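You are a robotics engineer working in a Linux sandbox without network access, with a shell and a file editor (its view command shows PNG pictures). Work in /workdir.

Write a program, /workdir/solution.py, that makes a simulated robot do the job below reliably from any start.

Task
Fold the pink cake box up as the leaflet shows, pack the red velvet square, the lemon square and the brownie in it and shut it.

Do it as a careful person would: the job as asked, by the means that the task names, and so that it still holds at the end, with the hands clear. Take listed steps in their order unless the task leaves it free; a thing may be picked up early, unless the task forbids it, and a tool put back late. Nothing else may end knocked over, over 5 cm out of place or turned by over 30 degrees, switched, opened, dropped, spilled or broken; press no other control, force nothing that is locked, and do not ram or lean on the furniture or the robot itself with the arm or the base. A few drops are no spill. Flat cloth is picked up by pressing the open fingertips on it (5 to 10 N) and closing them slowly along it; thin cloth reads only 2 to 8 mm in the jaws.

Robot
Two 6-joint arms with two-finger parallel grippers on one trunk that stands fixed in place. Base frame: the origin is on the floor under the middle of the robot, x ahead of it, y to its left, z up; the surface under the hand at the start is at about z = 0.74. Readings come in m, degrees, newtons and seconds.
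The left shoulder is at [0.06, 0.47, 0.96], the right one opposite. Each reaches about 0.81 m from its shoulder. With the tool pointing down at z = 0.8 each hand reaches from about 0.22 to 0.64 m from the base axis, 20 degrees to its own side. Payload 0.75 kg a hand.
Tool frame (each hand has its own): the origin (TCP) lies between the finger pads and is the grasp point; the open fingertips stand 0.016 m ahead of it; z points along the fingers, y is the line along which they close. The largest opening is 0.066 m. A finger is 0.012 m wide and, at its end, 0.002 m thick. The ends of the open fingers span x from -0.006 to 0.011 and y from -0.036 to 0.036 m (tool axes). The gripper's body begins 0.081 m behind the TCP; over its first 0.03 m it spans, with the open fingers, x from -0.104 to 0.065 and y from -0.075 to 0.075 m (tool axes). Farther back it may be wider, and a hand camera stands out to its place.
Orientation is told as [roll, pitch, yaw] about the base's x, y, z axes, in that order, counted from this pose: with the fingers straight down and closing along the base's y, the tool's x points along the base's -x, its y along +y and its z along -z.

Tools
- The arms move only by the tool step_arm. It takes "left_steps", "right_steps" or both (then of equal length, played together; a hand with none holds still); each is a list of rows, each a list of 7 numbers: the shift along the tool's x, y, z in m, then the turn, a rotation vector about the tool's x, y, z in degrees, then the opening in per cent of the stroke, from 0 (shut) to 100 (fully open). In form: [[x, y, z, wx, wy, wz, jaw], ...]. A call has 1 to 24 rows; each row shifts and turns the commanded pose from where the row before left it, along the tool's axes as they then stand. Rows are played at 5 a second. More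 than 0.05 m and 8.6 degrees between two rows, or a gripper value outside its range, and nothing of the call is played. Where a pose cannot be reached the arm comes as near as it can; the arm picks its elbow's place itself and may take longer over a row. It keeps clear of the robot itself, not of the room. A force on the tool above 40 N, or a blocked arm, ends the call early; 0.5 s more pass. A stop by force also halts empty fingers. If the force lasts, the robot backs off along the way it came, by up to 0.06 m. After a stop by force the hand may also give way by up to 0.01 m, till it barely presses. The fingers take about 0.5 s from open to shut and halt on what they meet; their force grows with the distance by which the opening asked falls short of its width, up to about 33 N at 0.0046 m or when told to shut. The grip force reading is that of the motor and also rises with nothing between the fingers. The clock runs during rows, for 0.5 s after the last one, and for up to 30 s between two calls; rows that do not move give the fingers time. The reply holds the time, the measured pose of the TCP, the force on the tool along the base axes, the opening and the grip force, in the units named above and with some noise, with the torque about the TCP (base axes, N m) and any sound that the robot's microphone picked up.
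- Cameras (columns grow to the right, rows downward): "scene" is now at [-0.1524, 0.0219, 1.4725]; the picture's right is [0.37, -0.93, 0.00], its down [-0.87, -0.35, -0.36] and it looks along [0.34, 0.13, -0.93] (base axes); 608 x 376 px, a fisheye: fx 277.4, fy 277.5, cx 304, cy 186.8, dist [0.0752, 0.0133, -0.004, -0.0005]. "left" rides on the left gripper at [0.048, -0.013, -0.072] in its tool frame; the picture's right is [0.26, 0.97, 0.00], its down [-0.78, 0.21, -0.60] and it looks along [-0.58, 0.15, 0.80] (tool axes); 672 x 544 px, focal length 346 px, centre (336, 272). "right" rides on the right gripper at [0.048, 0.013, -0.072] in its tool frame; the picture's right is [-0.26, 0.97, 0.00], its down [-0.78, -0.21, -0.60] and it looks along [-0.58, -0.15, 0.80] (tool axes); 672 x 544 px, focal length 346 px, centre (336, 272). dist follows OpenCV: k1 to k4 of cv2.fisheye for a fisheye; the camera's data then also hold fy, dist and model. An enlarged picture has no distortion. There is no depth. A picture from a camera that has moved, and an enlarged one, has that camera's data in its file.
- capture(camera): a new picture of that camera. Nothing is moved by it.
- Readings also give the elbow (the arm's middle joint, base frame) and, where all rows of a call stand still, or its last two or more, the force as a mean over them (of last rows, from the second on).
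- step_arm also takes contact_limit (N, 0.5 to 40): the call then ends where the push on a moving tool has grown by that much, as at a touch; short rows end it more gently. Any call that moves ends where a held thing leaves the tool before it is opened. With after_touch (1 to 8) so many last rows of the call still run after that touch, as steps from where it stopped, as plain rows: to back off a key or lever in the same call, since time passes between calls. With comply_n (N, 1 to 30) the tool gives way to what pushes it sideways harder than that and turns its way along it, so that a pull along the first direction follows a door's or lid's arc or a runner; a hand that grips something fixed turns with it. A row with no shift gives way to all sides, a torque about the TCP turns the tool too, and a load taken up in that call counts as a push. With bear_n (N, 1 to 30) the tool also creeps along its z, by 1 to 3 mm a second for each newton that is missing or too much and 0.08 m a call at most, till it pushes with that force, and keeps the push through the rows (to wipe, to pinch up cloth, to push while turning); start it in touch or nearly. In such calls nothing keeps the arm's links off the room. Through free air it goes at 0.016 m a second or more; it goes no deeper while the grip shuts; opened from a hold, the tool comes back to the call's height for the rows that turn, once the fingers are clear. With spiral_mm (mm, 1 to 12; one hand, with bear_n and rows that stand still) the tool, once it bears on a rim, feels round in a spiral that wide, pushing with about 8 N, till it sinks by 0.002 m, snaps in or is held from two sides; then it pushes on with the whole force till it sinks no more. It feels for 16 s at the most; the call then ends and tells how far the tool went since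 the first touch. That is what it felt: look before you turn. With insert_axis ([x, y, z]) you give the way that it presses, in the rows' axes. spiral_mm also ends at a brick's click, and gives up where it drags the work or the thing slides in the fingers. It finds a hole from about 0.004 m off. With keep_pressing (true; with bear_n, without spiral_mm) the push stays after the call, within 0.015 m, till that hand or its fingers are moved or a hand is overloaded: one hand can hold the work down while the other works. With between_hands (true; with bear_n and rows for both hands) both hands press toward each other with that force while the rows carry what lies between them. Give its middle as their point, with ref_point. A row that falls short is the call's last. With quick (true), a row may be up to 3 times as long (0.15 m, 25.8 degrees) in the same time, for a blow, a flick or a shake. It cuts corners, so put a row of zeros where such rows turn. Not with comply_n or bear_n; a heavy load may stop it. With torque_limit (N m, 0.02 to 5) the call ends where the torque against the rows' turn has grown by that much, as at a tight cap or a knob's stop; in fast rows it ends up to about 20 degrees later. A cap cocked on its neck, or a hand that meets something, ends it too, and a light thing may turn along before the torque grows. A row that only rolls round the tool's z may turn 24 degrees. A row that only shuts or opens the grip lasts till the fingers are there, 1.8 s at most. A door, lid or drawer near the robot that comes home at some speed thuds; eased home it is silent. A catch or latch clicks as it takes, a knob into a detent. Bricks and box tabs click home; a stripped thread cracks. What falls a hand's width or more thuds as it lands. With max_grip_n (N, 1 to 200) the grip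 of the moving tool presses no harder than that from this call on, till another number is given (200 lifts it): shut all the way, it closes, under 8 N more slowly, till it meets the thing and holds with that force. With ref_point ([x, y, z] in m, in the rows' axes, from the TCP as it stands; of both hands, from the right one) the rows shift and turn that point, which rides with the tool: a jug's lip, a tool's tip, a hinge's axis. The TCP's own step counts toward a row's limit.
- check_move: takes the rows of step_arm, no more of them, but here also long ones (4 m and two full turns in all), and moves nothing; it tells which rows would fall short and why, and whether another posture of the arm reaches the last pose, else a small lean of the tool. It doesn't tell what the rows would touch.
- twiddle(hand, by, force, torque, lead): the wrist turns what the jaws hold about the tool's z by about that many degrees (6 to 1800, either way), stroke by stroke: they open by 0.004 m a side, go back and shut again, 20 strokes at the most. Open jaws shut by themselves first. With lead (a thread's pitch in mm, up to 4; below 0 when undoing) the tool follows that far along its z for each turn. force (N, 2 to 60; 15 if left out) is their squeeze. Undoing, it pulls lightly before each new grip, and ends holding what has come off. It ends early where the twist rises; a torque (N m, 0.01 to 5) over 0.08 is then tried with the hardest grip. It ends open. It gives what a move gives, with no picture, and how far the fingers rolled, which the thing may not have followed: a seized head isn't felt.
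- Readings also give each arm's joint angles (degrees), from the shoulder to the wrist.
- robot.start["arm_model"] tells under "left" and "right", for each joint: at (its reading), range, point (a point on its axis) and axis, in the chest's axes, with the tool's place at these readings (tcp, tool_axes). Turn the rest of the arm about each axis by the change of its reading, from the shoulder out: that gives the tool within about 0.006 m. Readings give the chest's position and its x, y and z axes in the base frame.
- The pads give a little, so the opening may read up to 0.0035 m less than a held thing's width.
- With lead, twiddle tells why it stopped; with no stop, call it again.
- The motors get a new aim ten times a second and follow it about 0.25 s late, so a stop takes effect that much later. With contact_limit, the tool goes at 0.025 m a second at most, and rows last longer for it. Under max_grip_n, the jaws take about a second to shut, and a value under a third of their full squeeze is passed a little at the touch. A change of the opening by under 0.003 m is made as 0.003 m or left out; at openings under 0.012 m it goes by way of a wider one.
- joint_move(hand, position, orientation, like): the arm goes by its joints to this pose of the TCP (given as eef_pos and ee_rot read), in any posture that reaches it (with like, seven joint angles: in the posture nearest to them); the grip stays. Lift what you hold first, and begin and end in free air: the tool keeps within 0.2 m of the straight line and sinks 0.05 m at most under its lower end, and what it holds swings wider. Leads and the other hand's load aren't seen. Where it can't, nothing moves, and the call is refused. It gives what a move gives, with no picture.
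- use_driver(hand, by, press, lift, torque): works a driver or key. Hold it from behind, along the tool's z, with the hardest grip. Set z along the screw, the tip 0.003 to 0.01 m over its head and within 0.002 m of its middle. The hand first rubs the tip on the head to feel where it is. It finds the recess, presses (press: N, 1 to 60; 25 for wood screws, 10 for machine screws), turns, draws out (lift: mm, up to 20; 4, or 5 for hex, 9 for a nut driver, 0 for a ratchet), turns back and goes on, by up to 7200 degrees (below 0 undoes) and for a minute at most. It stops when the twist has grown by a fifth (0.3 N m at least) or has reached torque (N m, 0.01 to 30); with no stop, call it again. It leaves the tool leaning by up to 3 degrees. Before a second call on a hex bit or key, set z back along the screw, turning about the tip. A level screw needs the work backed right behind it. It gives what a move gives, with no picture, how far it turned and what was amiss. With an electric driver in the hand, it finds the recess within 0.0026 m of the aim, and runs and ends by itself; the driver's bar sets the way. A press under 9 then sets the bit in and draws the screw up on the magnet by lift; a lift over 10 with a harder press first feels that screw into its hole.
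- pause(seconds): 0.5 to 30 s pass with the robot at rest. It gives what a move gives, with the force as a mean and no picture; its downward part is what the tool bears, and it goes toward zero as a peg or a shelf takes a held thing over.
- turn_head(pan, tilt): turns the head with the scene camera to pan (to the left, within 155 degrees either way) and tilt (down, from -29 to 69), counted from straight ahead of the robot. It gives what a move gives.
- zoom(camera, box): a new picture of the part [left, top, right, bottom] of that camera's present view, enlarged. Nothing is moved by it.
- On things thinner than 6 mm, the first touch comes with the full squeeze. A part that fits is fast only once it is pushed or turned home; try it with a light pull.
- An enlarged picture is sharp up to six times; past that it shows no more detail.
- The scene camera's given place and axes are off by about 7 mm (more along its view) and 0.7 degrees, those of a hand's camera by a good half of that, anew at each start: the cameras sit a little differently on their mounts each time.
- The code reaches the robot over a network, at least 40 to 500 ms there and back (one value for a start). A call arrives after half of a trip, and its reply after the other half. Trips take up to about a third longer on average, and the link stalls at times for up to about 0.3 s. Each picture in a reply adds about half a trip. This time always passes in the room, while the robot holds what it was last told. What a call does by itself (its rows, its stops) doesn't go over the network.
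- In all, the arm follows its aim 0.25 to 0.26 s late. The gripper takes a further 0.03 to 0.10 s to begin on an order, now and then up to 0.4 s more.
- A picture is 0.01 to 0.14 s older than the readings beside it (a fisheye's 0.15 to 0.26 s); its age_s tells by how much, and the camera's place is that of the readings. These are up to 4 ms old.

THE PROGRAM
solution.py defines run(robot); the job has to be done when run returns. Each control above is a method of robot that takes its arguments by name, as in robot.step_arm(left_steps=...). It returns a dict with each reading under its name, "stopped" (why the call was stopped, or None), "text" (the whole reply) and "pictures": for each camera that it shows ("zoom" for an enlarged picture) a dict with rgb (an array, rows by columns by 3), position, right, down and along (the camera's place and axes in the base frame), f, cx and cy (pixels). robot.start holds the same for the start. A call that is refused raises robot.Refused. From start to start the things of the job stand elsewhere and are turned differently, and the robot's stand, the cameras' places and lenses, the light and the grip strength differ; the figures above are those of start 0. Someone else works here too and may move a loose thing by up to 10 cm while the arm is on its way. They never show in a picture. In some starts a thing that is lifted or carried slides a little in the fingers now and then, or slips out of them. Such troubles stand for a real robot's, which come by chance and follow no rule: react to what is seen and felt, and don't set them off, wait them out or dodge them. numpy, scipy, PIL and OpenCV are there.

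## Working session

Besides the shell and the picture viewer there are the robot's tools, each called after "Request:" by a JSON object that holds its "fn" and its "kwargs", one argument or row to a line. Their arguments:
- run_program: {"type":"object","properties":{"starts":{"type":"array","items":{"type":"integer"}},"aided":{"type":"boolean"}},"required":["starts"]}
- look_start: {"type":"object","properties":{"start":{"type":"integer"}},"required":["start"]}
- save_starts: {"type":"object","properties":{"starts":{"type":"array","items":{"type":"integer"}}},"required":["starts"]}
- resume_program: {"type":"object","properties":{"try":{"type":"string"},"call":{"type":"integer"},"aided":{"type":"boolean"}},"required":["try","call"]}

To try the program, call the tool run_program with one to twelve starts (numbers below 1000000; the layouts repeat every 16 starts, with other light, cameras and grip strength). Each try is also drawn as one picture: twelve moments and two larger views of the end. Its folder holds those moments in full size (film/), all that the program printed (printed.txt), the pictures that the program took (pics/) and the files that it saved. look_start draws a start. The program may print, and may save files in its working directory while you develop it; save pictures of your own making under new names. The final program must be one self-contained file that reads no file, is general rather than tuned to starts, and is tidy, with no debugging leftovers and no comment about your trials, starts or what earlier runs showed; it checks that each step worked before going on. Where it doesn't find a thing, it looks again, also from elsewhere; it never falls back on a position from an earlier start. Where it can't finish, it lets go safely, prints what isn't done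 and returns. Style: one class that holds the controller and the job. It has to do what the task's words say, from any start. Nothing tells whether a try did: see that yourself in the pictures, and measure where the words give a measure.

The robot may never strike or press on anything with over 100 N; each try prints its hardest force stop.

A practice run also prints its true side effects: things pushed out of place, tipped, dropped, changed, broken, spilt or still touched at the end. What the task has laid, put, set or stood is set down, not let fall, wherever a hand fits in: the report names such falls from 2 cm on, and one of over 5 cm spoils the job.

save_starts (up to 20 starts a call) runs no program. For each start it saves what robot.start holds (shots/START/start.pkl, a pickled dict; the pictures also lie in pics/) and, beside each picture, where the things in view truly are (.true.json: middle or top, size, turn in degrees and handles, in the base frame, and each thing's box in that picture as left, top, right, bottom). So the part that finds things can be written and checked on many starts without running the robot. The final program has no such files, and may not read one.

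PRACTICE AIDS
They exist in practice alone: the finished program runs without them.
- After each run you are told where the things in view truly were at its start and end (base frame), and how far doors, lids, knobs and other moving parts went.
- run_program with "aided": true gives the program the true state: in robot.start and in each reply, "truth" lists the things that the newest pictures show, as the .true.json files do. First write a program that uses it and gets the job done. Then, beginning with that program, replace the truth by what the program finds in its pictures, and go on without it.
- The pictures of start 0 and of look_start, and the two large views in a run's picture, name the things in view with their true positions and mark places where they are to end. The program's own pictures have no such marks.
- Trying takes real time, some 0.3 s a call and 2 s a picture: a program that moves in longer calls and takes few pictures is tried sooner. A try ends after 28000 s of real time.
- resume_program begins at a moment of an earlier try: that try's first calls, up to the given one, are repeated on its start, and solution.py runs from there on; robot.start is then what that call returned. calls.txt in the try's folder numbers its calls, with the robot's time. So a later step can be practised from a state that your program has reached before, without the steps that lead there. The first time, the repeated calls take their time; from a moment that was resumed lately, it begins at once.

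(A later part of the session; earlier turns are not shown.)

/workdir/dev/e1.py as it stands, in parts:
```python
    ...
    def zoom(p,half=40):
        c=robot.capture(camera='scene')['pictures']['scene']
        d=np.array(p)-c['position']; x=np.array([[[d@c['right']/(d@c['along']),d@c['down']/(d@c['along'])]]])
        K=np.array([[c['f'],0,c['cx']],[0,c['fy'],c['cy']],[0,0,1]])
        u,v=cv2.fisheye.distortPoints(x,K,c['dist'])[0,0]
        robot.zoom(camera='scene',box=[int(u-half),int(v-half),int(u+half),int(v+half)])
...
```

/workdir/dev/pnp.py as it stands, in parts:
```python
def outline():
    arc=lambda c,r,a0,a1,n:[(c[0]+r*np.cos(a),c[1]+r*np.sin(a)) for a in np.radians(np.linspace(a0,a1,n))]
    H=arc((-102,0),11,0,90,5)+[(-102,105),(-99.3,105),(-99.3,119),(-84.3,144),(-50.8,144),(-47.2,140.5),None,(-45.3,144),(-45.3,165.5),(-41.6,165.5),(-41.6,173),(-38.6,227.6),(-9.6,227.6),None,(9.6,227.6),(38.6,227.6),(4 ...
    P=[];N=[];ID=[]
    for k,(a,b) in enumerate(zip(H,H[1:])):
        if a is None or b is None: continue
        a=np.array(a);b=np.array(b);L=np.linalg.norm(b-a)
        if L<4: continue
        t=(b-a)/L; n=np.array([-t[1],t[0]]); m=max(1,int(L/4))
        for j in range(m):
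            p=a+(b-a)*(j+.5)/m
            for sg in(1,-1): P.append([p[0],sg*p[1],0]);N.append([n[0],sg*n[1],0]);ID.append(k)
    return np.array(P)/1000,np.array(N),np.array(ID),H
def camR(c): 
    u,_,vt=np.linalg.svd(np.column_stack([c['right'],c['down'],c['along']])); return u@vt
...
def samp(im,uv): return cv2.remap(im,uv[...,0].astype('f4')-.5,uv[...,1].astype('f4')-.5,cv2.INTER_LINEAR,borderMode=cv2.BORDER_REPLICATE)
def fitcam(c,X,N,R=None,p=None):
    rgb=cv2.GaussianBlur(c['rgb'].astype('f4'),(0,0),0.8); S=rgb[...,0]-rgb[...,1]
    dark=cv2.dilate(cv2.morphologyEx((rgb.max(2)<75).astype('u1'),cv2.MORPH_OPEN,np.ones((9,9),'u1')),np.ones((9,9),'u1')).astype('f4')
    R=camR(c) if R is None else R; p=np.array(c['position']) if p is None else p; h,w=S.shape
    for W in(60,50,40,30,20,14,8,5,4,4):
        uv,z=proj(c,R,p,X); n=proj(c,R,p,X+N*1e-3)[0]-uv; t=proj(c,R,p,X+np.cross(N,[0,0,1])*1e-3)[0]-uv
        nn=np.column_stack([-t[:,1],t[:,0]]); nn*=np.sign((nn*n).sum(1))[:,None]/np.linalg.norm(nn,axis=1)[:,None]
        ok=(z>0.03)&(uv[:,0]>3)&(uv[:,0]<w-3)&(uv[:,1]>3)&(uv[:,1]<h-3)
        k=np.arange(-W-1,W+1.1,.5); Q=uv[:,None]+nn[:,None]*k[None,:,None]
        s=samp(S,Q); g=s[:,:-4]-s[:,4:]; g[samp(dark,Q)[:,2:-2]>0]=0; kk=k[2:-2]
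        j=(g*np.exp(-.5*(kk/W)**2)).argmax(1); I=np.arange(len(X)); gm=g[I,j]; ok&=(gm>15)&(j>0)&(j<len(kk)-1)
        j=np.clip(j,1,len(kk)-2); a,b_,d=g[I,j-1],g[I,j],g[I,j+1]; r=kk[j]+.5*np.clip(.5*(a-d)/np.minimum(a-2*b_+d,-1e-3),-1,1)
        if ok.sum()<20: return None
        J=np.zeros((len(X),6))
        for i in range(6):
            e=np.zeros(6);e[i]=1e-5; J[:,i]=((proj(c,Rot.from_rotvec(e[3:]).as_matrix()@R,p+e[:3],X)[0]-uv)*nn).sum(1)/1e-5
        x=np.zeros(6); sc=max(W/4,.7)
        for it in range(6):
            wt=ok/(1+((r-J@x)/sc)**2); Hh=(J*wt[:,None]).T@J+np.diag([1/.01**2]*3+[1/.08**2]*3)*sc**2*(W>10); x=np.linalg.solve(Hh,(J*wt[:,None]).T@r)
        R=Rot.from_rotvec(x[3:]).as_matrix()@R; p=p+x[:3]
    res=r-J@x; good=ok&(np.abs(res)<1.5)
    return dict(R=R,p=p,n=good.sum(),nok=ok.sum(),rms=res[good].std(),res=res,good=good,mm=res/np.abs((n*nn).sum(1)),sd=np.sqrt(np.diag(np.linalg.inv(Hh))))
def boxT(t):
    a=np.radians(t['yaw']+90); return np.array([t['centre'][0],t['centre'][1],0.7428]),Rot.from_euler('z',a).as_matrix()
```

```bash
cd /workdir; cat > dev/core.py <<'E'
import numpy as np, cv2, time, pickle
from types import SimpleNamespace as NS
from scipy.spatial.transform import Rotation as Rot
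np.set_printoptions(precision=4,suppress=True,linewidth=200)
R0=np.diag([-1.,1,-1]); HANDS=('left','right'); SIDE={'left':1,'right':-1}
TABLE=0.74; CARD=0.0028; TIP=np.array([0.0022,0,0.016]); IDX=[0,1,3,4,5,6]
def rpy2R(a): return Rot.from_euler('xyz',a,degrees=True).as_matrix()@R0
def R2rpy(R): return Rot.from_matrix(R@R0).as_euler('xyz',degrees=True)
def unit(v): v=np.asarray(v,float); return v/np.linalg.norm(v)
def frame(z,y):
    z=unit(z); y=np.asarray(y,float); y=unit(y-z*(y@z)); return np.column_stack([np.cross(y,z),y,z])
def expm(w): return cv2.Rodrigues(np.asarray(w,float))[0]
def logm(R): return Rot.from_matrix(R).as_rotvec()
def rz(d): return expm([0,0,np.radians(d)])
def ortho(M): u,_,vt=np.linalg.svd(M); return u@vt
def camR(c): return ortho(np.column_stack([c['right'],c['down'],c['along']]))
def proj(c,R,p,X):
    Y=(X-p)@R; z=np.maximum(Y[:,2],1e-3); return np.column_stack([c['cx']+c['f']*Y[:,0]/z,c['cy']+c['f']*Y[:,1]/z]),Y[:,2]
def samp(im,uv): return cv2.remap(im,uv[...,0].astype('f4')-.5,uv[...,1].astype('f4')-.5,cv2.INTER_LINEAR,borderMode=cv2.BORDER_REPLICATE)
NCAL=16
CALSD=np.r_[np.radians([1,1,1,2,2,3]),[.003]*3,[.001]*3,np.radians([1,2,5,5])]
class Core:
    def __init__(s,robot):
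        s.r=robot; s.last=robot.start; s.arm={}
        for h in HANDS:
            m=robot.start['arm_model'][h]; c=np.array(robot.start['chest position'])
            a=s.arm[h]=NS(q0=np.radians(np.array(m['at'])[IDX]),lim=np.radians(np.array(m['range'])[IDX]),pt=np.array(m['point'])[IDX]+c,
                ax=np.array([unit(m['axis'][i]) for i in IDX]),tcp=np.array(m['tcp'])+c,R=ortho(np.array(m['tool_axes']).T),
                cal=np.zeros(NCAL),jaw=100.,dir=np.zeros(6),cam=None,
                ff={1:np.radians([.14,1.0,.4,.15,.2,.15]),-1:-np.radians([.14,1.0,.4,.15,.2,.15])})
            a.q=s.joints(h); a.cmd=s.fk(h,a.q)[:2]
    def fk(s,h,q):
        a=s.arm[h]; R=np.eye(3); t=np.zeros(3); P=np.empty((6,3)); A=np.empty((6,3))
        for i in range(6):
            P[i]=R@a.pt[i]+t; A[i]=R@a.ax[i]; R=R@expm(a.ax[i]*(q[i]-a.q0[i])); t=P[i]-R@a.pt[i]
        return R@a.tcp+t,R@a.R,P,A
    def levers(s,h,q):
        p,R,P,A=s.fk(h,q); M=np.array([P[4]]*3+[p-.09*R[:,2]]*3)-P
        return A[:,0]*M[:,1]-A[:,1]*M[:,0]
    def true(s,h,q,cal=None):
        c=s.arm[h].cal if cal is None else cal
        p,R,P,A=s.fk(h,q+c[:6]+np.r_[0,c[12:16],0]*s.levers(h,q))
        return p+R@(c[6:9]+TIP)+c[9:12],R,P,A
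    def ik(s,h,p,R,q,model=None):
        a=s.arm[h]; q=np.array(q,float); model=model or s.true
        for it in range(40):
            t,Q,P,A=model(h,q); e=np.r_[p-t,.2*logm(R@Q.T)]
            if np.linalg.norm(e)<3e-5: break
            J=np.vstack([np.cross(A,t-P).T,.2*A.T]); d=np.linalg.solve(J.T@J+2e-5*np.eye(6),J.T@e)
            q=np.clip(q+d*min(1,.3/np.abs(d).max()),a.lim[:,0]+.04,a.lim[:,1]-.04)
        return q,np.linalg.norm(e)
    def joints(s,h):
        q=np.radians(np.array(s.last[h+'_joint angles'])[IDX]); p,R,P,A=s.fk(h,q)
        J=np.vstack([np.cross(A,p-P).T/1e-4,A.T/5e-4]); e=np.r_[(s.last[h+'_eef_pos']-p)/1e-4,logm(rpy2R(s.last[h+'_ee_rot'])@R.T)/5e-4]
        return q+np.linalg.solve(J.T@J+np.eye(6)/5e-4**2,J.T@e)
    def tip(s,h): return s.true(h,s.joints(h))[:2]
    def aim(s,h): return s.true(h,s.arm[h].q)[:2]
    def sag(s,h,q): return np.radians([0,-2.4,-.6,-1,-1,0])*s.levers(h,q)+np.radians([0,-.72,-.2,0,0,0])
    def jm(s,h,p,R):
        a=s.arm[h]; ori=R2rpy(R).round(3); p=np.round(p,5)
        s.last=s.r.joint_move(hand=h,position=p.tolist(),orientation=ori.tolist()); a.cmd=(np.array(p),rpy2R(ori)); a.q=s.joints(h); a.dir=np.zeros(6)
    def line(s,h,wps,step,ang):
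        a=s.arm[h]; p,R=s.aim(h); q=a.q; jaw=a.jaw; out=[]
        for w in wps:
            P,Q=np.asarray(w[0],float),w[1]; jaw=w[2] if len(w)>2 else jaw; r=logm(R.T@Q)
            n=max(1,int(np.ceil(max(np.linalg.norm(P-p)/step,np.degrees(np.linalg.norm(r))/ang)-.01)))
            for k in range(1,n+1):
                q,e=s.ik(h,p+(P-p)*k/n,R@expm(r*k/n),q)
                if e>.002: print('UNREACH',h,e,np.degrees(q).round(0))
                out.append((q,jaw))
            p,R=P,Q
        return out
    def rows(s,h,path):
        a=s.arm[h]; out=[]
        for q,jaw in path:
            dq=q-a.q; a.dir=np.where(np.abs(dq)>np.radians(.03),np.sign(dq),a.dir); a.q=q; a.jaw=jaw
            p,R=s.fk(h,q-s.sag(h,q)+a.ff[1]*(a.dir>0)+a.ff[-1]*(a.dir<0))[:2]; c,C=a.cmd
            d=C.T@(p-c); w=logm(C.T@R); k=min(1,.0495/(np.linalg.norm(d)+1e-9),.149/(np.linalg.norm(w)+1e-9))
            row=np.round(np.r_[d*k,np.degrees(w*k),jaw],5); out.append(row.tolist()); a.cmd=(c+C@row[:3],C@expm(np.radians(row[3:6])))
        return out
    def play(s,paths,hold=0,**kw):
        n=max(map(len,paths.values()))+hold
        R={h:s.rows(h,p+[p[-1]]*(n-len(p))) for h,p in paths.items()}
        for k in range(0,n,24):
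            s.last=s.r.step_arm(**{h+'_steps':v[k:k+24] for h,v in R.items()},**kw)
            if s.last['stopped']: print('STOP',s.last['stopped']); break
    def go(s,left=None,right=None,step=.025,ang=5,hold=0,**kw):
        s.play({h:s.line(h,w,step,ang) for h,w in zip(HANDS,(left,right)) if w},hold,**kw)
    def settle(s,*hands,tol=.0012,n=4):
        for it in range(n):
            paths={}
            for h in hands:
                a=s.arm[h]; q=s.joints(h); e=a.q-q
                if np.linalg.norm(s.true(h,q)[0]-s.aim(h)[0])<tol: continue
                big=np.abs(e)>np.radians([.04,.04,.06,.12,.12,.3])
                for d in(1,-1): a.ff[d]=a.ff[d]+np.clip(e,-.01,.01)*(a.dir==d)*big*.8
                a.dir=np.where(big,np.sign(e),a.dir); paths[h]=[(a.q,a.jaw)]
            if not paths: break
            s.play(paths,1)
    def err(s,h): return ((s.tip(h)[0]-s.aim(h)[0])*1000).round(1)
    def snap(s,h):
        r=s.r.capture(camera=h); c=r['pictures'][h]; s.truth={t['name'].replace('pink cake box ',''):t for t in r.get('truth',[])}
        c['q']=s.joints(h); c['hand']=h; return c
    # ---- fingers
    def fit_fingers(s,h,pics):
        a=s.arm[h]; c=pics[0]; pt,Rt=s.fk(h,c['q'])[:2]; R=Rt.T@camR(c); p=np.array([.0483,-.0128*SIDE[h],-.0728])
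        I=cv2.GaussianBlur(np.median([k['rgb'].max(2) for k in pics],0).astype('f4'),(0,0),.8)
        P=[];T=[]
        for g in(1,-1):
            y=g*.0333
            for d in np.linspace(.002,.04,12):
                P+=[[-.0027-.351*d,y+g*.0955*d,.016-d],[.0071+.202*d,y+g*(.0022+.4385*d),.016-d]]; T+=[[-.351,g*.0955,-1],[.202,g*.4385,-1]]
            for x in np.linspace(-.001,.005,6): P.append([x,y,.016]);T.append([1,0,0])
        P=np.array(P);T=np.array(T); C=np.column_stack([np.full(len(P),.002),np.sign(P[:,1])*.0345,P[:,2]-.004]); x=np.zeros(6)
        f=lambda x,X:proj(c,expm(x[3:])@R,p+x[:3],X)[0]
        for W in(45,30,15,8,4,3):
            uv=f(x,P); t=f(x,P+T*1e-4)-uv; nn=t[:,::-1]*[-1,1]/np.linalg.norm(t,axis=1)[:,None]; nn*=np.sign(((uv-f(x,C))*nn).sum(1))[:,None]
            k=np.arange(-W-1,W+1.1,.25); v=samp(I,uv[:,None]+nn[:,None]*k[None,:,None]); g=(v[:,8:]-v[:,:-8])*(v[:,:-8]<100); r=k[4:-4][g.argmax(1)]; ok=g.max(1)>20
            J=np.column_stack([((f(x+e*1e-5,P)-uv)*nn).sum(1)/1e-5 for e in np.eye(6)]); d=np.zeros(6); sc=max(W/6,.5); L=np.diag(1/np.array([.004]*3+[.004]*3)**2)
            for it in range(5):
                w=ok/(sc**2+(r-J@d)**2); d=np.linalg.solve((J.T*w)@J+L,(J.T*w)@r-L@x)
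            x=x+d
        a.cam=(p+x[:3]-TIP,expm(x[3:])@R); print(h,'fingers',(x[:3]*1e3).round(1),np.degrees(x[3:]).round(2),ok.sum(),'rms',(r-J@d)[ok].std().round(2))
    def campose(s,c,cal=None):
        p,R=s.true(c['hand'],c['q'],cal)[:2]; t,C=s.arm[c['hand']].cam; return R@C,p+R@t
    def B(s,u,v,z=0.): return np.array([s.box[0],s.box[1],TABLE])+s.Rb@(np.array([u,v,z])/1000)
    @property
    def Rb(s): return expm([0,0,s.box[2]])
    def inB(s,p): return (s.Rb.T@(p-[s.box[0],s.box[1],TABLE])*1000).round(1)
    def calibrate(s,pics):
        for h in HANDS: s.fit_fingers(h,[c for c in pics if c['hand']==h])
        P,N=outline()[:2]; P=P+[0,0,CARD]; obs=[]
        for c in pics:
            R,p=s.campose(c); f=fitcam(c,P,N,s.Rb.T@R,s.Rb.T@(p-s.B(0,0)))
            if f and f['n']>70 and f['n']>.85*f['nok']: obs.append((c,f,np.linalg.cholesky(np.linalg.inv(f['cov']*4+np.diag([.0005]*3+[.002]*3)**2)).T))
        def res(x):
            o=[x[:2*NCAL]/np.tile(CALSD,2)]; Rb=expm([0,0,x[-1]]); b=np.r_[x[-3:-1],TABLE]
            for c,f,L in obs:
                k=HANDS.index(c['hand'])*NCAL; R,p=s.campose(c,x[k:k+NCAL]); o.append(L@np.r_[Rb.T@(p-b)-f['p'],logm(Rb.T@R@f['R'].T)])
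            return np.concatenate(o)
        from scipy.optimize import least_squares
        r=least_squares(res,np.r_[np.zeros(2*NCAL),s.box],x_scale=.01,loss='soft_l1',f_scale=2,max_nfev=12); x=r.x
        for k,h in enumerate(HANDS): s.arm[h].cal=x[k*NCAL:(k+1)*NCAL]; print(h,'cal',np.degrees(x[k*NCAL:][:6]).round(1),(x[k*NCAL:][6:12]*1e3).round(1),np.degrees(x[k*NCAL:][12:16]).round(1))
        s.box=x[-3:]; print('box',s.box[:2],np.degrees(s.box[2]),len(obs),'of',len(pics),'res',r.fun[2*NCAL:].reshape(-1,6).std(0).round(2))
    def tool(s,h,tilt,az,roll):
        """tilt from vertical; az: box-frame heading of the fingers (0=+u, 90=+v; mirrored for the right hand); roll about z (0: jaws close horizontally, camera below)"""
        g=SIDE[h]; return s.Rb@rz(az*g)@expm([0,-np.radians(tilt),0])@R0@rz(roll*g)
    def survey(s):
        pics=[]
        for h in HANDS: s.jm(h,[0.3,0.25*SIDE[h],1.0],rpy2R([0,0,0]))
        for x,y,z,r,p,w in[(-.03,.13,.12,-10,10,0),(-.03,.14,.08,-15,20,-55),(0,.13,.10,-35,15,-30),(.02,.12,.09,-45,0,0),(-.03,.11,.09,-40,-10,30),(-.05,.12,.11,-20,0,60),(-.06,.12,.07,-10,10,20),(-.06,.12,.10,-30,-15,-40)]:
            s.go(**{h:[(s.B(0,0)+[x,y*g,z],rpy2R([r*g,p,0])@rz(w*g))] for h,g in SIDE.items()},hold=1)
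            print(s.err('left'),s.err('right'),end=' -> '); s.settle(*HANDS); print(s.err('left'),s.err('right'))
            pics+=[s.snap(h) for h in HANDS]
        s.calibrate(pics)
    def state(s): return dict(arm={h:vars(a) for h,a in s.arm.items()},box=s.box)
E
python3 - <<'E'
s=open('/workdir/dev/pnp.py').read()
import re
s=s[:s.index('def camR')]+s[s.index('def fitcam'):s.index('def boxT')]
s=s.replace("sd=np.sqrt(np.diag(np.linalg.inv(Hh)))","cov=np.linalg.inv(Hh)*.25").replace("arc((220,74.2),17.8,90,0,6)","arc((216.3,70.5),21.5,90,0,6)").replace("(106,106),(110,115),(123,131)","(105.7,106),(109.3,115),(122.3,131)")
open('/workdir/dev/pnp2.py','w').write(s)
E
cat > dev/e4.py <<'E'
def run(robot):
    s=Core(robot)
    t=[t for t in robot.start['truth'] if t['name']=='pink cake box'][0]
    s.box=np.array([*t['centre'][:2],np.radians(t['yaw']+90)]); print(s.box)
    s.survey()
    s.go(**{h:[(s.B(0,120*g,100),s.tool(h,30,-60,0),0)] for h,g in SIDE.items()})
    s.last=robot.turn_head(pan=0,tilt=52)
    pickle.dump(s.state(),open('state.pkl','wb'))
E
cat dev/core.py dev/pnp2.py dev/e4.py > solution.py
```

```text
(no output)
```

Request:
{"fn": "run_program", "kwargs": {
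  "starts": [7],
  "aided": true
}}

```text
start 7: the program ran to its end; ended at 57 s after 47 calls; force stops 0; side effects: none; picture: runs/008_start7/film.png
truly, at the start (base frame, m): pink cake box middle [0.347, -0.011, 0.741], turned -82.0 degrees; red velvet square middle [0.338, 0.334, 0.755], turned 145.0 degrees; pink cake box inside top [0.351, -0.011, 0.743], turned -82.0 degrees; lemon square middle [0.418, 0.264, 0.754], turned 124.0 degrees; brownie middle [0.433, -0.307, 0.752], turned -84.0 degrees; pink cake box front wall middle [0.275, -0.021, 0.741], turned to -0.0 degrees (shut 90.0, open 0.0); pink cake box right front ear middle [0.294, -0.144, 0.741], turned to -0.0 degrees (shut 90.0, open 0.0); pink cake box right outer wall middle [0.367, -0.147, 0.741], turned to -0.0 degrees (shut 90.0, open 0.0); pink cake box right wall top middle [0.371, -0.179, 0.741], turned to -0.0 degrees (shut 90.0, open 0.0); pink cake box back wall middle [0.42, -0.001, 0.741], turned to -0.0 degrees (shut 90.0, open 0.0); pink cake box right back ear middle [0.436, -0.124, 0.741], turned to 0.0 degrees (shut 90.0, open 0.0); pink cake box left front ear middle [0.259, 0.101, 0.741], turned to -0.0 degrees (shut 90.0, open 0.0); pink cake box right inner wall middle [0.376, -0.211, 0.741], turned to 0.0 degrees (shut 90.0, open 0.0); pink cake box left outer wall middle [0.328, 0.125, 0.741], turned to -0.0 degrees (shut 90.0, open 0.0); pink cake box left back ear middle [0.401, 0.121, 0.741], turned to 0.0 degrees (shut 90.0, open 0.0); pink cake box lid middle [0.491, 0.009, 0.741], turned to -0.0 degrees (shut 90.0, open 0.0)
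truly, at the end (base frame, m): pink cake box middle [0.347, -0.011, 0.741], turned -82.0 degrees; red velvet square middle [0.338, 0.334, 0.755], turned 145.0 degrees; pink cake box inside top [0.351, -0.011, 0.743], turned -82.0 degrees; lemon square middle [0.418, 0.264, 0.754], turned 124.0 degrees; brownie middle [0.433, -0.307, 0.752], turned -84.0 degrees; pink cake box right outer wall middle [0.367, -0.147, 0.741], turned to -0.0 degrees (shut 90.0, open 0.0); pink cake box left outer wall middle [0.328, 0.125, 0.741], turned to -0.0 degrees (shut 90.0, open 0.0); pink cake box right wall top middle [0.371, -0.179, 0.741], turned to -0.0 degrees (shut 90.0, open 0.0); pink cake box left wall top middle [0.324, 0.157, 0.741], turned to -0.0 degrees (shut 90.0, open 0.0); pink cake box right front ear middle [0.294, -0.144, 0.741], turned to -0.0 degrees (shut 90.0, open 0.0); pink cake box left front ear middle [0.259, 0.101, 0.741], turned to -0.0 degrees (shut 90.0, open 0.0); pink cake box right inner wall middle [0.376, -0.211, 0.741], turned to 0.0 degrees (shut 90.0, open 0.0); pink cake box right back ear middle [0.436, -0.124, 0.741], turned to 0.0 degrees (shut 90.0, open 0.0); pink cake box left back ear middle [0.401, 0.121, 0.741], turned to 0.0 degrees (shut 90.0, open 0.0); pink cake box left inner wall middle [0.319, 0.188, 0.741], turned to -0.0 degrees (shut 90.0, open 0.0); pink cake box front wall middle [0.275, -0.021, 0.741], turned to -0.0 degrees (shut 90.0, open 0.0)
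truly, parts that move: pink cake box front wall turns from 90 (shut) to 0 (open) degrees: -0 at the start, -0 to -0 on the way, -0 at the end; pink cake box right front ear turns from 90 (shut) to 0 (open) degrees: -0 at the start, -0 to -0 on the way, -0 at the end; pink cake box right outer wall turns from 90 (shut) to 0 (open) degrees: -0 at the start, -0 to -0 on the way, -0 at the end; pink cake box right wall top turns from 90 (shut) to 0 (open) degrees: -0 at the start, -0 to -0 on the way, -0 at the end; pink cake box back wall turns from 90 (shut) to 0 (open) degrees: -0 at the start, -0 to -0 on the way, -0 at the end; pink cake box right back ear turns from 90 (shut) to 0 (open) degrees: 0 at the start, 0 to 0 on the way, 0 at the end; pink cake box left front ear turns from 90 (shut) to 0 (open) degrees: -0 at the start, -0 to -0 on the way, -0 at the end; pink cake box right inner wall turns from 90 (shut) to 0 (open) degrees: 0 at the start, 0 to 0 on the way, 0 at the end
[ 0.347  -0.011   0.1396]
[-2.5  4.3 -8. ] [-2.7 -4.1 -8.9] -> [ 0.3 -0.3  0.4] [-0.8  0.6  0.7]
[-3.3  2.5 -4.7] [-1.1 -1.3 -3.8] -> [ 0.2 -0.6  0.8] [ 0.7 -0.  -0.4]
[0.3 0.1 0.4] [-0.9  0.2 -1.6] -> [0.2 1.  0.1] [-0.8  0.5  0.1]
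[ 0.1 -0.2 -0.9] [0.2 1.  0.5] -> [ 0.1 -0.2 -0.9] [0.2 1.  0.5]
[ 1.2  0.2 -0.1] [0.7 1.3 1.7] -> [ 0.7 -0.7  0.3] [-0.9 -0.4  0. ]
[-0.2  0.1 -0.1] [0.4 0.9 1.7] -> [ 0.1 -0.7  0.3] [-0.8 -0.3 -0.7]
[ 0.   1.1 -1.1] [ 0.1 -0.4 -0. ] -> [0.2 0.2 0.4] [0.3 0.1 0.1]
[ 0.7 -1.3  1.6] [1.4 1.4 1.7] -> [-0.6  0.6  0.5] [-0.3 -0.8 -0.8]
left fingers [ 2.4 -1.8 -7.9] [-0.03 -0.22  0.05] 60 rms 0.2
right fingers [-4.2 -0.6  2.6] [-0.09  0.15  0.4 ] 60 rms 0.23
left cal [ 0.7  0.1  0.1 -1.4 -0.4 -0.4] [ 1.2 -0.3  0.7 -1.4  1.4  0.1] [-0.1 -0.  -0.   0. ]
right cal [ 0.7 -0.  -0.1  0.   0.6 -1.7] [ 1.  -0.5  2.7  2.2 -1.4 -0.1] [ 0. -0.  0. -0.]
box [ 0.3436 -0.009 ] 7.267755379610574 16 of 16 res [1.14 1.62 1.35 2.98 3.2  1.51]
```

```bash
cd /workdir; python3 - <<'E'
import json,numpy as np,cv2,pickle
J=json.load(open('shots/8/pics/000_scene.json')); im=cv2.imread('shots/8/pics/000_scene.png')
K=np.array([[J['f'],0,J['cx']],[0,J['fy'],J['cy']],[0,0,1]]); out=[]
for z in(.74,.83):
    xs=np.arange(.3,-.15,-.002); ys=np.arange(.65,-.65,-.002); P=np.stack(np.broadcast_arrays(xs[:,None],ys[None],z),-1)-J['position']
    n=np.stack([P@J['right']/(P@J['along']),P@J['down']/(P@J['along'])],-1); uv=cv2.fisheye.distortPoints(n.reshape(1,-1,2),K,np.array(J['dist'])).reshape(n.shape).astype('f4')
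    o=(255*(cv2.remap(im,uv[...,0],uv[...,1],cv2.INTER_CUBIC)/255.)**.5).astype('u1')
    for y in(.47,-.47): cv2.drawMarker(o,(int((.65-y)/.002),120),(0,255,0))
    for x in(.15,.2,.25): cv2.putText(o,'-%.2f'%x,(300,int((.3-x)/.002)+4),0,.4,(0,255,0))
    out.append(o)
D=pickle.load(open('runs/006_start0/log.pkl','rb')); pics=[l['pic'] for l in D['log'] if l['pic'] is not None]
a=np.vstack(out); b=cv2.resize((255*(pics[18]['rgb'][...,::-1]/255.)**.6).astype('u1'),(556,a.shape[0]))
cv2.imwrite('/tmp/m.png',np.hstack([a,b])); print(pics[18]['position'])
E
```

```text
[ 0.2996 -0.0356  0.9271]
```

View /tmp/m.png

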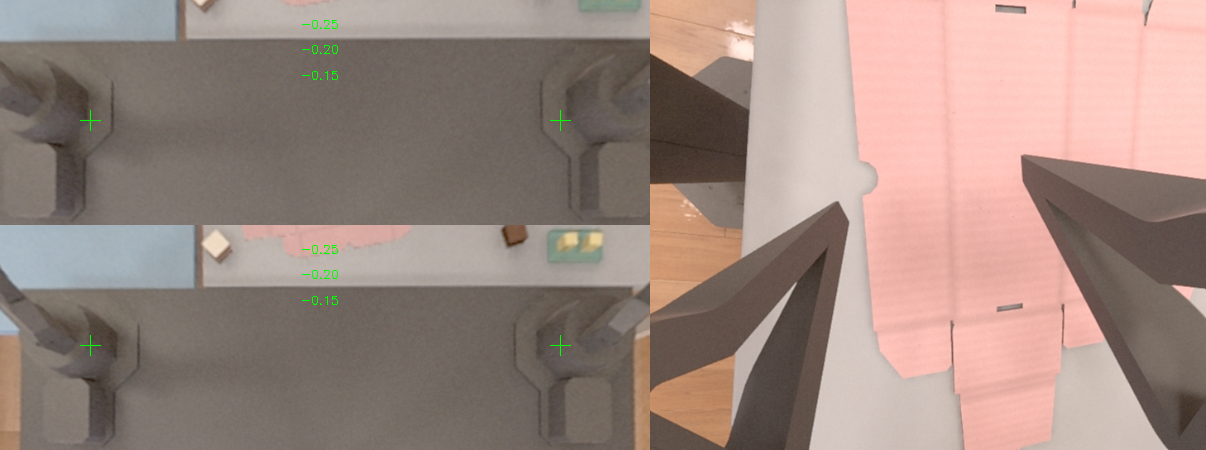

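```bash
cd /workdir
cat > dev/dbg.py <<'E'
def load(robot,f):
    s=Job(robot) if 'Job' in globals() else Core(robot); S=pickle.load(open('/workdir/runs/'+f,'rb'))
    for h in HANDS: vars(s.arm[h]).update(S['arm'][h])
    for k,v in S.items():
        if k!='arm': setattr(s,k,v)
    return s
def scene_box(s,p,half):
    if not hasattr(s,'sc'): s.sc=s.r.capture(camera='scene')['pictures']['scene']
    c=s.sc; d=np.array(p)-c['position']; x=np.array([[[d@c['right']/(d@c['along']),d@c['down']/(d@c['along'])]]])
    u,v=cv2.fisheye.distortPoints(x,np.array([[c['f'],0,c['cx']],[0,c['fy'],c['cy']],[0,0,1]]),c['dist'])[0,0]
    return [int(u-half),int(v-half),int(u+half),int(v+half)]
SH=lambda n:''.join(w[0].upper() if w in('left','right') else w[:3] for w in n.replace('pink cake box ','').replace(' wall','').split())
def rep(s,tag='',at=(0,0,30),half=62,cam=None):
    r=s.r.capture(camera=cam) if cam else s.r.zoom(camera='scene',box=scene_box(s,s.B(*at),half))
    T=r.get('truth',[]); b=[t for t in T if t['name']=='pink cake box']
    print(tag,'|',' '.join('%s%d'%(SH(t['name']),round(t['now'])) for t in sorted(T,key=lambda t:t['name']) if 'now' in t and abs(t['now'])>1),'|',[(t['centre'],t['yaw'],t['tilt']) for t in b],*[(h[0],s.inB(s.tip(h)[0]).tolist(),s.err(h).tolist()) for h in HANDS],*[l for l in s.last['text'].split('\n') if 'sound' in l.lower() or 'hear' in l.lower()])
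    return {SH(t['name']):t for t in T}
def fp(p,R,sgn,op=.066): return p-R[:,1]*sgn*op/2
E
cat > dev/e5.py <<'E'
def run(robot):
    s=load(robot,'008_start7/state.pkl')
    Rr=s.tool('right',35,-90,0); s.go(right=[(s.B(0,-50,20),Rr,0)]); s.settle('right')
    for z in (8,4,1,-2,-6):
        s.go(right=[(s.B(0,-50,z),Rr,0)],hold=2); print(z,s.inB(s.tip('right')[0]),s.last['right_ft_force'])
    R=s.tool('left',20,-10,-90); W=lambda u,z:(fp(s.B(u,50,z),R,1),R,100)
    s.go(left=[W(-108,60),W(-108,15)]); s.settle('left')
    f=lambda:s.inB(s.tip('left')[0]+s.tip('left')[1][:,1]*.033)
    for z in (6,3,1,-1,-3):
        s.go(left=[W(-108,z)],hold=2); print(z,f(),s.last['left_ft_force'])
    for u in (-104,-102,-100,-98):
        s.go(left=[W(u,-1)],hold=2); print(u,f(),s.last['left_ft_force'])
    rep(s,'edge',cam='left')
    for a in (5,10,20,30):
        r=55; s.go(left=[W(-44-r*np.cos(np.radians(a)),1+r*np.sin(np.radians(a)))],step=.003,hold=1); print(a,f(),s.last['left_ft_force']); rep(s,a,cam='left')
    rep(s,'end')
    pickle.dump(s.state(),open('state.pkl','wb'))
E
cat > mk.sh <<'E'
#!/bin/bash
cd /workdir; cat dev/core.py dev/pnp2.py dev/dbg.py "$@" > solution.py; python3 -m py_compile solution.py
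E
chmod +x mk.sh; ./mk.sh dev/e5.py
```

```text
(no output)
```

Request:
{"fn": "resume_program", "kwargs": {
  "try": "runs/008_start7",
  "call": 47,
  "aided": true
}}

```text
start 7: the program ran to its end; ended at 98 s after 33 calls; force stops 0; side effects: cake box is still touched; picture: runs/009_start7/film.png
truly, at the start (base frame, m): pink cake box middle [0.347, -0.011, 0.741], turned -82.0 degrees; red velvet square middle [0.338, 0.334, 0.755], turned 145.0 degrees; pink cake box inside top [0.351, -0.011, 0.743], turned -82.0 degrees; lemon square middle [0.418, 0.264, 0.754], turned 124.0 degrees; brownie middle [0.433, -0.307, 0.752], turned -84.0 degrees; pink cake box front wall middle [0.275, -0.021, 0.741], turned to -0.0 degrees (shut 90.0, open 0.0); pink cake box right front ear middle [0.294, -0.144, 0.741], turned to -0.0 degrees (shut 90.0, open 0.0); pink cake box right outer wall middle [0.367, -0.147, 0.741], turned to -0.0 degrees (shut 90.0, open 0.0); pink cake box right wall top middle [0.371, -0.179, 0.741], turned to -0.0 degrees (shut 90.0, open 0.0); pink cake box back wall middle [0.42, -0.001, 0.741], turned to -0.0 degrees (shut 90.0, open 0.0); pink cake box right back ear middle [0.436, -0.124, 0.741], turned to 0.0 degrees (shut 90.0, open 0.0); pink cake box left front ear middle [0.259, 0.101, 0.741], turned to -0.0 degrees (shut 90.0, open 0.0); pink cake box right inner wall middle [0.376, -0.211, 0.741], turned to 0.0 degrees (shut 90.0, open 0.0); pink cake box left outer wall middle [0.328, 0.125, 0.741], turned to -0.0 degrees (shut 90.0, open 0.0); pink cake box left back ear middle [0.401, 0.121, 0.741], turned to 0.0 degrees (shut 90.0, open 0.0); pink cake box lid middle [0.491, 0.009, 0.741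], turned to -0.0 degrees (shut 90.0, open 0.0)
truly, at the end (base frame, m): pink cake box middle [0.351, -0.007, 0.741], turned -82.0 degrees; red velvet square middle [0.338, 0.334, 0.755], turned 145.0 degrees; pink cake box inside top [0.355, -0.007, 0.743], turned -82.0 degrees; lemon square middle [0.418, 0.264, 0.754], turned 124.0 degrees; brownie middle [0.433, -0.307, 0.752], turned -84.0 degrees; pink cake box right outer wall middle [0.37, -0.143, 0.741], turned to 0.0 degrees (shut 90.0, open 0.0); pink cake box back wall middle [0.423, 0.003, 0.741], turned to 0.0 degrees (shut 90.0, open 0.0); pink cake box front wall middle [0.279, -0.017, 0.742], turned to 0.0 degrees (shut 90.0, open 0.0); pink cake box right front ear middle [0.298, -0.14, 0.742], turned to 0.0 degrees (shut 90.0, open 0.0); pink cake box right wall top middle [0.375, -0.175, 0.742], turned to -0.0 degrees (shut 90.0, open 0.0); pink cake box left front ear middle [0.263, 0.105, 0.742], turned to 0.0 degrees (shut 90.0, open 0.0); pink cake box right inner wall middle [0.379, -0.207, 0.742], turned to -0.0 degrees (shut 90.0, open 0.0); pink cake box right lid wing middle [0.51, -0.104, 0.742], turned to 0.0 degrees (shut 90.0, open 0.0); pink cake box left outer wall middle [0.332, 0.129, 0.741], turned to 0.0 degrees (shut 90.0, open 0.0); pink cake box lid middle [0.494, 0.013, 0.742], turned to -0.0 degrees (shut 90.0, open 0.0); pink cake box left wall top middle [0.327, 0.161, 0.742], turned to 0.0 degrees (shut 90.0, open 0.0)
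truly, parts that move: pink cake box front wall turns from 90 (shut) to 0 (open) degrees: -0 at the start, -0 to -0 on the way, 0 at the end; pink cake box right front ear turns from 90 (shut) to 0 (open) degrees: -0 at the start, -0 to -0 on the way, 0 at the end; pink cake box right outer wall turns from 90 (shut) to 0 (open) degrees: -0 at the start, -0 to -0 on the way, 0 at the end; pink cake box right wall top turns from 90 (shut) to 0 (open) degrees: -0 at the start, -0 to -0 on the way, -0 at the end; pink cake box back wall turns from 90 (shut) to 0 (open) degrees: -0 at the start, -0 to -0 on the way, 0 at the end; pink cake box right back ear turns from 90 (shut) to 0 (open) degrees: 0 at the start, 0 to 0 on the way, 0 at the end; pink cake box left front ear turns from 90 (shut) to 0 (open) degrees: -0 at the start, -0 to -0 on the way, 0 at the end; pink cake box right inner wall turns from 90 (shut) to 0 (open) degrees: 0 at the start, 0 to 0 on the way, -0 at the end
363192 [ 73.  39.  93. -26.  45. 173.]
UNREACH left 0.02573440388766645 [ 73.  39.  93. -26.  45. 173.]
-104 [-103.2   45.4   39.3] [-1.1, 2.2, -8.5]
UNREACH left 0.012405617019461537 [ 72.  39.  93. -26.  45. 173.]
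UNREACH left 0.024810257118248465 [ 72.  39.  93. -26.  45. 173.]
-102 [-100.    43.9   41.4] [-1.9, 4.4, -6.2]
UNREACH left 0.011941970943777308 [ 72.  39.  93. -26.  45. 173.]
UNREACH left 0.023882978671266913 [ 72.  39.  93. -26.  45. 173.]
-100 [-98.3  43.4  42.6] [-2.3, 2.4, -6.3]
UNREACH left 0.011476773573816434 [ 72.  39.  93. -26.  45. 173.]
UNREACH left 0.022952597856151728 [ 72.  39.  93. -26.  45. 173.]
-98 [-96.6  43.1  43. ] [1.1, -6.4, -4.9]
edge |  | [([0.351, -0.007, 0.741], -82.0, 0)] ('l', [-66.4, 36.3, 54.5], [2.3, -8.3, 44.3]) ('r', [5.1, -45.4, 5.2], [4.5, 5.2, 11.2])
UNREACH left 0.007135243738326089 [ 72.  39.  93. -26.  45. 173.]
UNREACH left 0.014272151759393416 [ 72.  39.  93. -26.  45. 173.]
UNREACH left 0.021410768782007924 [ 72.  38.  93. -26.  45. 173.]
5 [-96.3  43.2  47.6] [1.1, -3.7, -7.2]
5 |  | [([0.351, -0.007, 0.741], -82.0, 0)] ('l', [-66.2, 36.5, 59.2], [3.3, -7.9, 42.1]) ('r', [5.1, -45.4, 5.2], [4.5, 5.2, 11.2])
UNREACH left 0.009895415204832642 [ 72.  38.  93. -25.  46. 173.]
UNREACH left 0.0197931412970317 [ 72.  38.  93. -25.  46. 173.]
10 [-96.   42.8  51.7] [0.9, -1.3, -8.3]
10 |  | [([0.351, -0.007, 0.741], -82.0, 0)] ('l', [-65.8, 36.3, 63.4], [3.1, -8.1, 41.6]) ('r', [5.1, -45.4, 5.2], [4.5, 5.3, 11.2])
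UNREACH left 0.0040180922271649535 [ 72.  37.  93. -25.  46. 173.]
UNREACH left 0.008038464284071727 [ 72.  37.  93. -25.  46. 173.]
UNREACH left 0.01206116431020516 [ 72.  37.  92. -25.  47. 173.]
UNREACH left 0.01608623773443713 [ 71.  37.  92. -25.  47. 173.]
20 [-95.3  44.   60.2] [0.0, 0.3, -8.1]
20 |  | [([0.351, -0.007, 0.741], -82.0, 0)] ('l', [-64.9, 38.1, 71.6], [1.2, -6.5, 40.5]) ('r', [5.2, -45.3, 5.2], [4.6, 5.3, 11.2])
UNREACH left 0.0029575554498122744 [ 71.  36.  92. -25.  47. 173.]
UNREACH left 0.005917124219675082 [ 71.  36.  92. -25.  47. 173.]
UNREACH left 0.008878762689278636 [ 71.  36.  92. -24.  48. 173.]
UNREACH left 0.01184252479257034 [ 71.  36.  92. -24.  48. 173.]
30 [-91.9  44.4  68.5] [-1.4, 2.6, -7.9]
30 |  | [([0.351, -0.007, 0.741], -82.0, 0)] ('l', [-61.4, 39.2, 79.8], [0.5, -5.5, 40.1]) ('r', [5.3, -45.3, 5.2], [4.7, 5.3, 11.2])
end |  | [([0.351, -0.007, 0.741], -82.0, 0)] ('l', [-61.4, 39.2, 79.8], [0.5, -5.5, 40.1]) ('r', [5.3, -45.3, 5.2], [4.7, 5.3, 11.2])
```

```bash
cd /workdir; cat > dev/e6.py <<'E'
def run(robot):
    s=load(robot,'008_start7/state.pkl'); h='left'; a=s.arm[h]
    s.go(left=[(s.B(0,100,80),s.tool(h,20,-60,0))],hold=2)
    q0=s.ik(h,*a.cmd,a.q,s.fk)[0]; L=[]
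    def cmd(q):
        p,R=s.fk(h,q)[:2]; c,C=a.cmd; row=np.round(np.r_[C.T@(p-c),np.degrees(logm(C.T@R)),0],5); a.cmd=(c+C@row[:3],C@expm(np.radians(row[3:6])))
        s.last=robot.step_arm(left_steps=[row.tolist()]+[[0]*7]*4); qm=s.joints(h); p,R,P,A=s.fk(h,qm)
        tau=np.cross(A,p-P)@s.last[h+'_ft_force']+A@s.last[h+'_ft_torque']; return np.degrees(qm-q),tau
    for i,amp in enumerate([.4,1.6,.8,.8,.6,.8]):
        o=[cmd(q0+np.eye(6)[i]*np.radians(amp*d)) for d in(1,.8,.5,0,-.5,-1,-.8,-.5,0)]
        e=np.array([k[0][i] for k in o]); t=np.array([k[1][i] for k in o]); print(i,e.round(2),t.round(2),'k',np.polyfit(np.radians(e),t,1).round(2))
E
./mk.sh dev/e6.py
```

```text
(no output)
```

Request:
{"fn": "resume_program", "kwargs": {
  "try": "runs/008_start7",
  "call": 47,
  "aided": true
}}

```text
start 7: the program ran to its end; ended at 148 s after 55 calls; force stops 0; side effects: none; picture: runs/010_start7/film.png
truly, at the start (base frame, m): pink cake box middle [0.347, -0.011, 0.741], turned -82.0 degrees; red velvet square middle [0.338, 0.334, 0.755], turned 145.0 degrees; pink cake box inside top [0.351, -0.011, 0.743], turned -82.0 degrees; lemon square middle [0.418, 0.264, 0.754], turned 124.0 degrees; brownie middle [0.433, -0.307, 0.752], turned -84.0 degrees; pink cake box front wall middle [0.275, -0.021, 0.741], turned to -0.0 degrees (shut 90.0, open 0.0); pink cake box right front ear middle [0.294, -0.144, 0.741], turned to -0.0 degrees (shut 90.0, open 0.0); pink cake box right outer wall middle [0.367, -0.147, 0.741], turned to -0.0 degrees (shut 90.0, open 0.0); pink cake box right wall top middle [0.371, -0.179, 0.741], turned to -0.0 degrees (shut 90.0, open 0.0); pink cake box back wall middle [0.42, -0.001,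 0.741], turned to -0.0 degrees (shut 90.0, open 0.0); pink cake box right back ear middle [0.436, -0.124, 0.741], turned to 0.0 degrees (shut 90.0, open 0.0); pink cake box left front ear middle [0.259, 0.101, 0.741], turned to -0.0 degrees (shut 90.0, open 0.0); pink cake box right inner wall middle [0.376, -0.211, 0.741], turned to 0.0 degrees (shut 90.0, open 0.0); pink cake box left outer wall middle [0.328, 0.125, 0.741], turned to -0.0 degrees (shut 90.0, open 0.0); pink cake box left back ear middle [0.401, 0.121, 0.741], turned to 0.0 degrees (shut 90.0, open 0.0); pink cake box lid middle [0.491, 0.009, 0.741], turned to -0.0 degrees (shut 90.0, open 0.0)
truly, at the end (base frame, m): pink cake box middle [0.347, -0.011, 0.741], turned -82.0 degrees; red velvet square middle [0.338, 0.334, 0.755], turned 145.0 degrees; pink cake box inside top [0.351, -0.011, 0.743], turned -82.0 degrees; lemon square middle [0.418, 0.264, 0.754], turned 124.0 degrees; brownie middle [0.433, -0.307, 0.752], turned -84.0 degrees; pink cake box left outer wall middle [0.328, 0.125, 0.741], turned to -0.0 degrees (shut 90.0, open 0.0); pink cake box right outer wall middle [0.367, -0.147, 0.741], turned to -0.0 degrees (shut 90.0, open 0.0); pink cake box left wall top middle [0.324, 0.157, 0.741], turned to -0.0 degrees (shut 90.0, open 0.0); pink cake box left front ear middle [0.259, 0.101, 0.741], turned to -0.0 degrees (shut 90.0, open 0.0); pink cake box right wall top middle [0.371, -0.179, 0.741], turned to -0.0 degrees (shut 90.0, open 0.0); pink cake box left back ear middle [0.401, 0.121, 0.741], turned to 0.0 degrees (shut 90.0, open 0.0); pink cake box right front ear middle [0.294, -0.144, 0.741], turned to -0.0 degrees (shut 90.0, open 0.0); pink cake box right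 inner wall middle [0.376, -0.211, 0.741], turned to 0.0 degrees (shut 90.0, open 0.0); pink cake box right back ear middle [0.436, -0.124, 0.741], turned to 0.0 degrees (shut 90.0, open 0.0); pink cake box left inner wall middle [0.319, 0.188, 0.741], turned to -0.0 degrees (shut 90.0, open 0.0); pink cake box front wall middle [0.275, -0.021, 0.741], turned to -0.0 degrees (shut 90.0, open 0.0)
truly, parts that move: pink cake box front wall turns from 90 (shut) to 0 (open) degrees: -0 at the start, -0 to -0 on the way, -0 at the end; pink cake box right front ear turns from 90 (shut) to 0 (open) degrees: -0 at the start, -0 to -0 on the way, -0 at the end; pink cake box right outer wall turns from 90 (shut) to 0 (open) degrees: -0 at the start, -0 to -0 on the way, -0 at the end; pink cake box right wall top turns from 90 (shut) to 0 (open) degrees: -0 at the start, -0 to -0 on the way, -0 at the end; pink cake box back wall turns from 90 (shut) to 0 (open) degrees: -0 at the start, -0 to -0 on the way, -0 at the end; pink cake box right back ear turns from 90 (shut) to 0 (open) degrees: 0 at the start, 0 to 0 on the way, 0 at the end; pink cake box left front ear turns from 90 (shut) to 0 (open) degrees: -0 at the start, -0 to -0 on the way, -0 at the end; pink cake box right inner wall turns from 90 (shut) to 0 (open) degrees: 0 at the start, 0 to 0 on the way, 0 at the end
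0 [-0.14 -0.06  0.07  0.18  0.32  0.31  0.22  0.1   0.  ] [-0.35 -0.25  0.07  0.34 -0.1   0.49  0.23 -0.1  -0.46] k [84.02 -0.18]
1 [0.22 0.56 1.05 1.83 2.2  2.41 2.02 1.5  0.7 ] [-1.55  0.35  0.57  1.16  2.14  3.27  1.2   0.81 -0.37] k [93.22 -1.42]
2 [-0.19  0.04  0.26  0.47  0.62  0.77  0.53  0.28 -0.1 ] [-1.22 -0.91  0.52  1.71  3.12  3.58  2.16 -0.16 -1.44] k [319.07  -0.84]
3 [-0.12  0.07  0.13 -0.46 -0.    0.15 -0.02 -0.07 -0.47] [-0.19 -0.17  0.05 -0.09  0.02  0.06  0.04  0.09 -0.05] k [ 8.36 -0.01]
4 [-0.    0.11  0.29 -0.21  0.09 -0.07 -0.29 -0.08 -0.39] [ 0.36 -0.05 -0.13 -0.87  0.2  -0.56 -0.64  0.33 -0.08] k [47.49 -0.11]
5 [-0.53 -0.34 -0.43 -0.33  0.07  0.47  0.19 -0.05 -0.13] [-0.08 -0.07 -0.06 -0.07 -0.03  0.02 -0.03 -0.08  0.02] k [ 4.76 -0.03]
```

```bash
cd /workdir; python3 - <<'E'
s=open('dev/core.py').read()
s=s.replace("cal=np.zeros(NCAL),jaw=100.,","cal=np.zeros(NCAL),force=np.zeros(3),jaw=100.,")
s=s.replace("            p,R=s.fk(h,q-s.sag(h,q)+a.ff[1]*(a.dir>0)+a.ff[-1]*(a.dir<0))[:2]; c,C=a.cmd","            t,_,P,A=s.true(h,q); push=np.cross(A,t-P)@a.force/STIFF\n            p,R=s.fk(h,q+push-s.sag(h,q)+a.ff[1]*(a.dir>0)+a.ff[-1]*(a.dir<0))[:2]; c,C=a.cmd")
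s=s.replace("NCAL=16","STIFF=np.array([70,200,260,12,40,10.])\nNCAL=16")
s=s.replace("if e>.002: print('UNREACH',h,e,np.degrees(q).round(0))","if e>.003: raise RuntimeError(f'unreachable {h} {e:.3f} {np.degrees(q).round(0)}')")
open('dev/core.py','w').write(s)
E
cat >> dev/dbg.py <<'E'
def pin(s,h,u,v,tilt=30,az=-90,roll=90,F=8,z0=2.8):
    R=s.tool(h,tilt,az,roll); low=max(abs(R[2,0])*.0049+abs(R[2,1])*.0022,0)*1000
    s.go(**{h:[(s.B(u,v,25),R,0),(s.B(u,v,12),R,0)]}); s.settle(h)
    s.go(**{h:[(s.B(u,v,z0+low-1),R,0)]},step=.004,hold=1)
    s.arm[h].force=np.array([0,0,-F]); s.play({h:[(s.arm[h].q,0)]},2); print('pin',h,s.inB(s.tip(h)[0]),s.last[h+'_ft_force'])
def unpin(s,h,z=30):
    s.arm[h].force=np.zeros(3); p,R=s.aim(h); s.go(**{h:[(p+[0,0,z/1000],R)]},step=.01)
E
cat > dev/e5.py <<'E'
def run(robot):
    s=load(robot,'008_start7/state.pkl')
    pin(s,'right',0,-50)
    R=s.tool('left',20,-10,90); W=lambda u,z:(fp(s.B(u,50,z),R,-1),R,100)
    s.go(left=[W(-108,60),W(-108,15)]); s.settle('left')
    f=lambda:s.inB(s.tip('left')[0]-s.tip('left')[1][:,1]*.033)
    for z in (6,3,1,-1,-3):
        s.go(left=[W(-108,z)],hold=2); print(z,f(),s.last['left_ft_force'])
    for u in (-104,-102,-100,-98):
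        s.go(left=[W(u,-1)],hold=2); print(u,f(),s.last['left_ft_force'])
    rep(s,'edge',cam='left')
    for a in (5,10,20,30):
        r=55; s.go(left=[W(-44-r*np.cos(np.radians(a)),1+r*np.sin(np.radians(a)))],step=.003,hold=1); print(a,f(),s.last['left_ft_force']); rep(s,a,cam='left')
    rep(s,'end')
    pickle.dump(s.state(),open('state.pkl','wb'))
E
./mk.sh dev/e5.py
```

```text
(no output)
```

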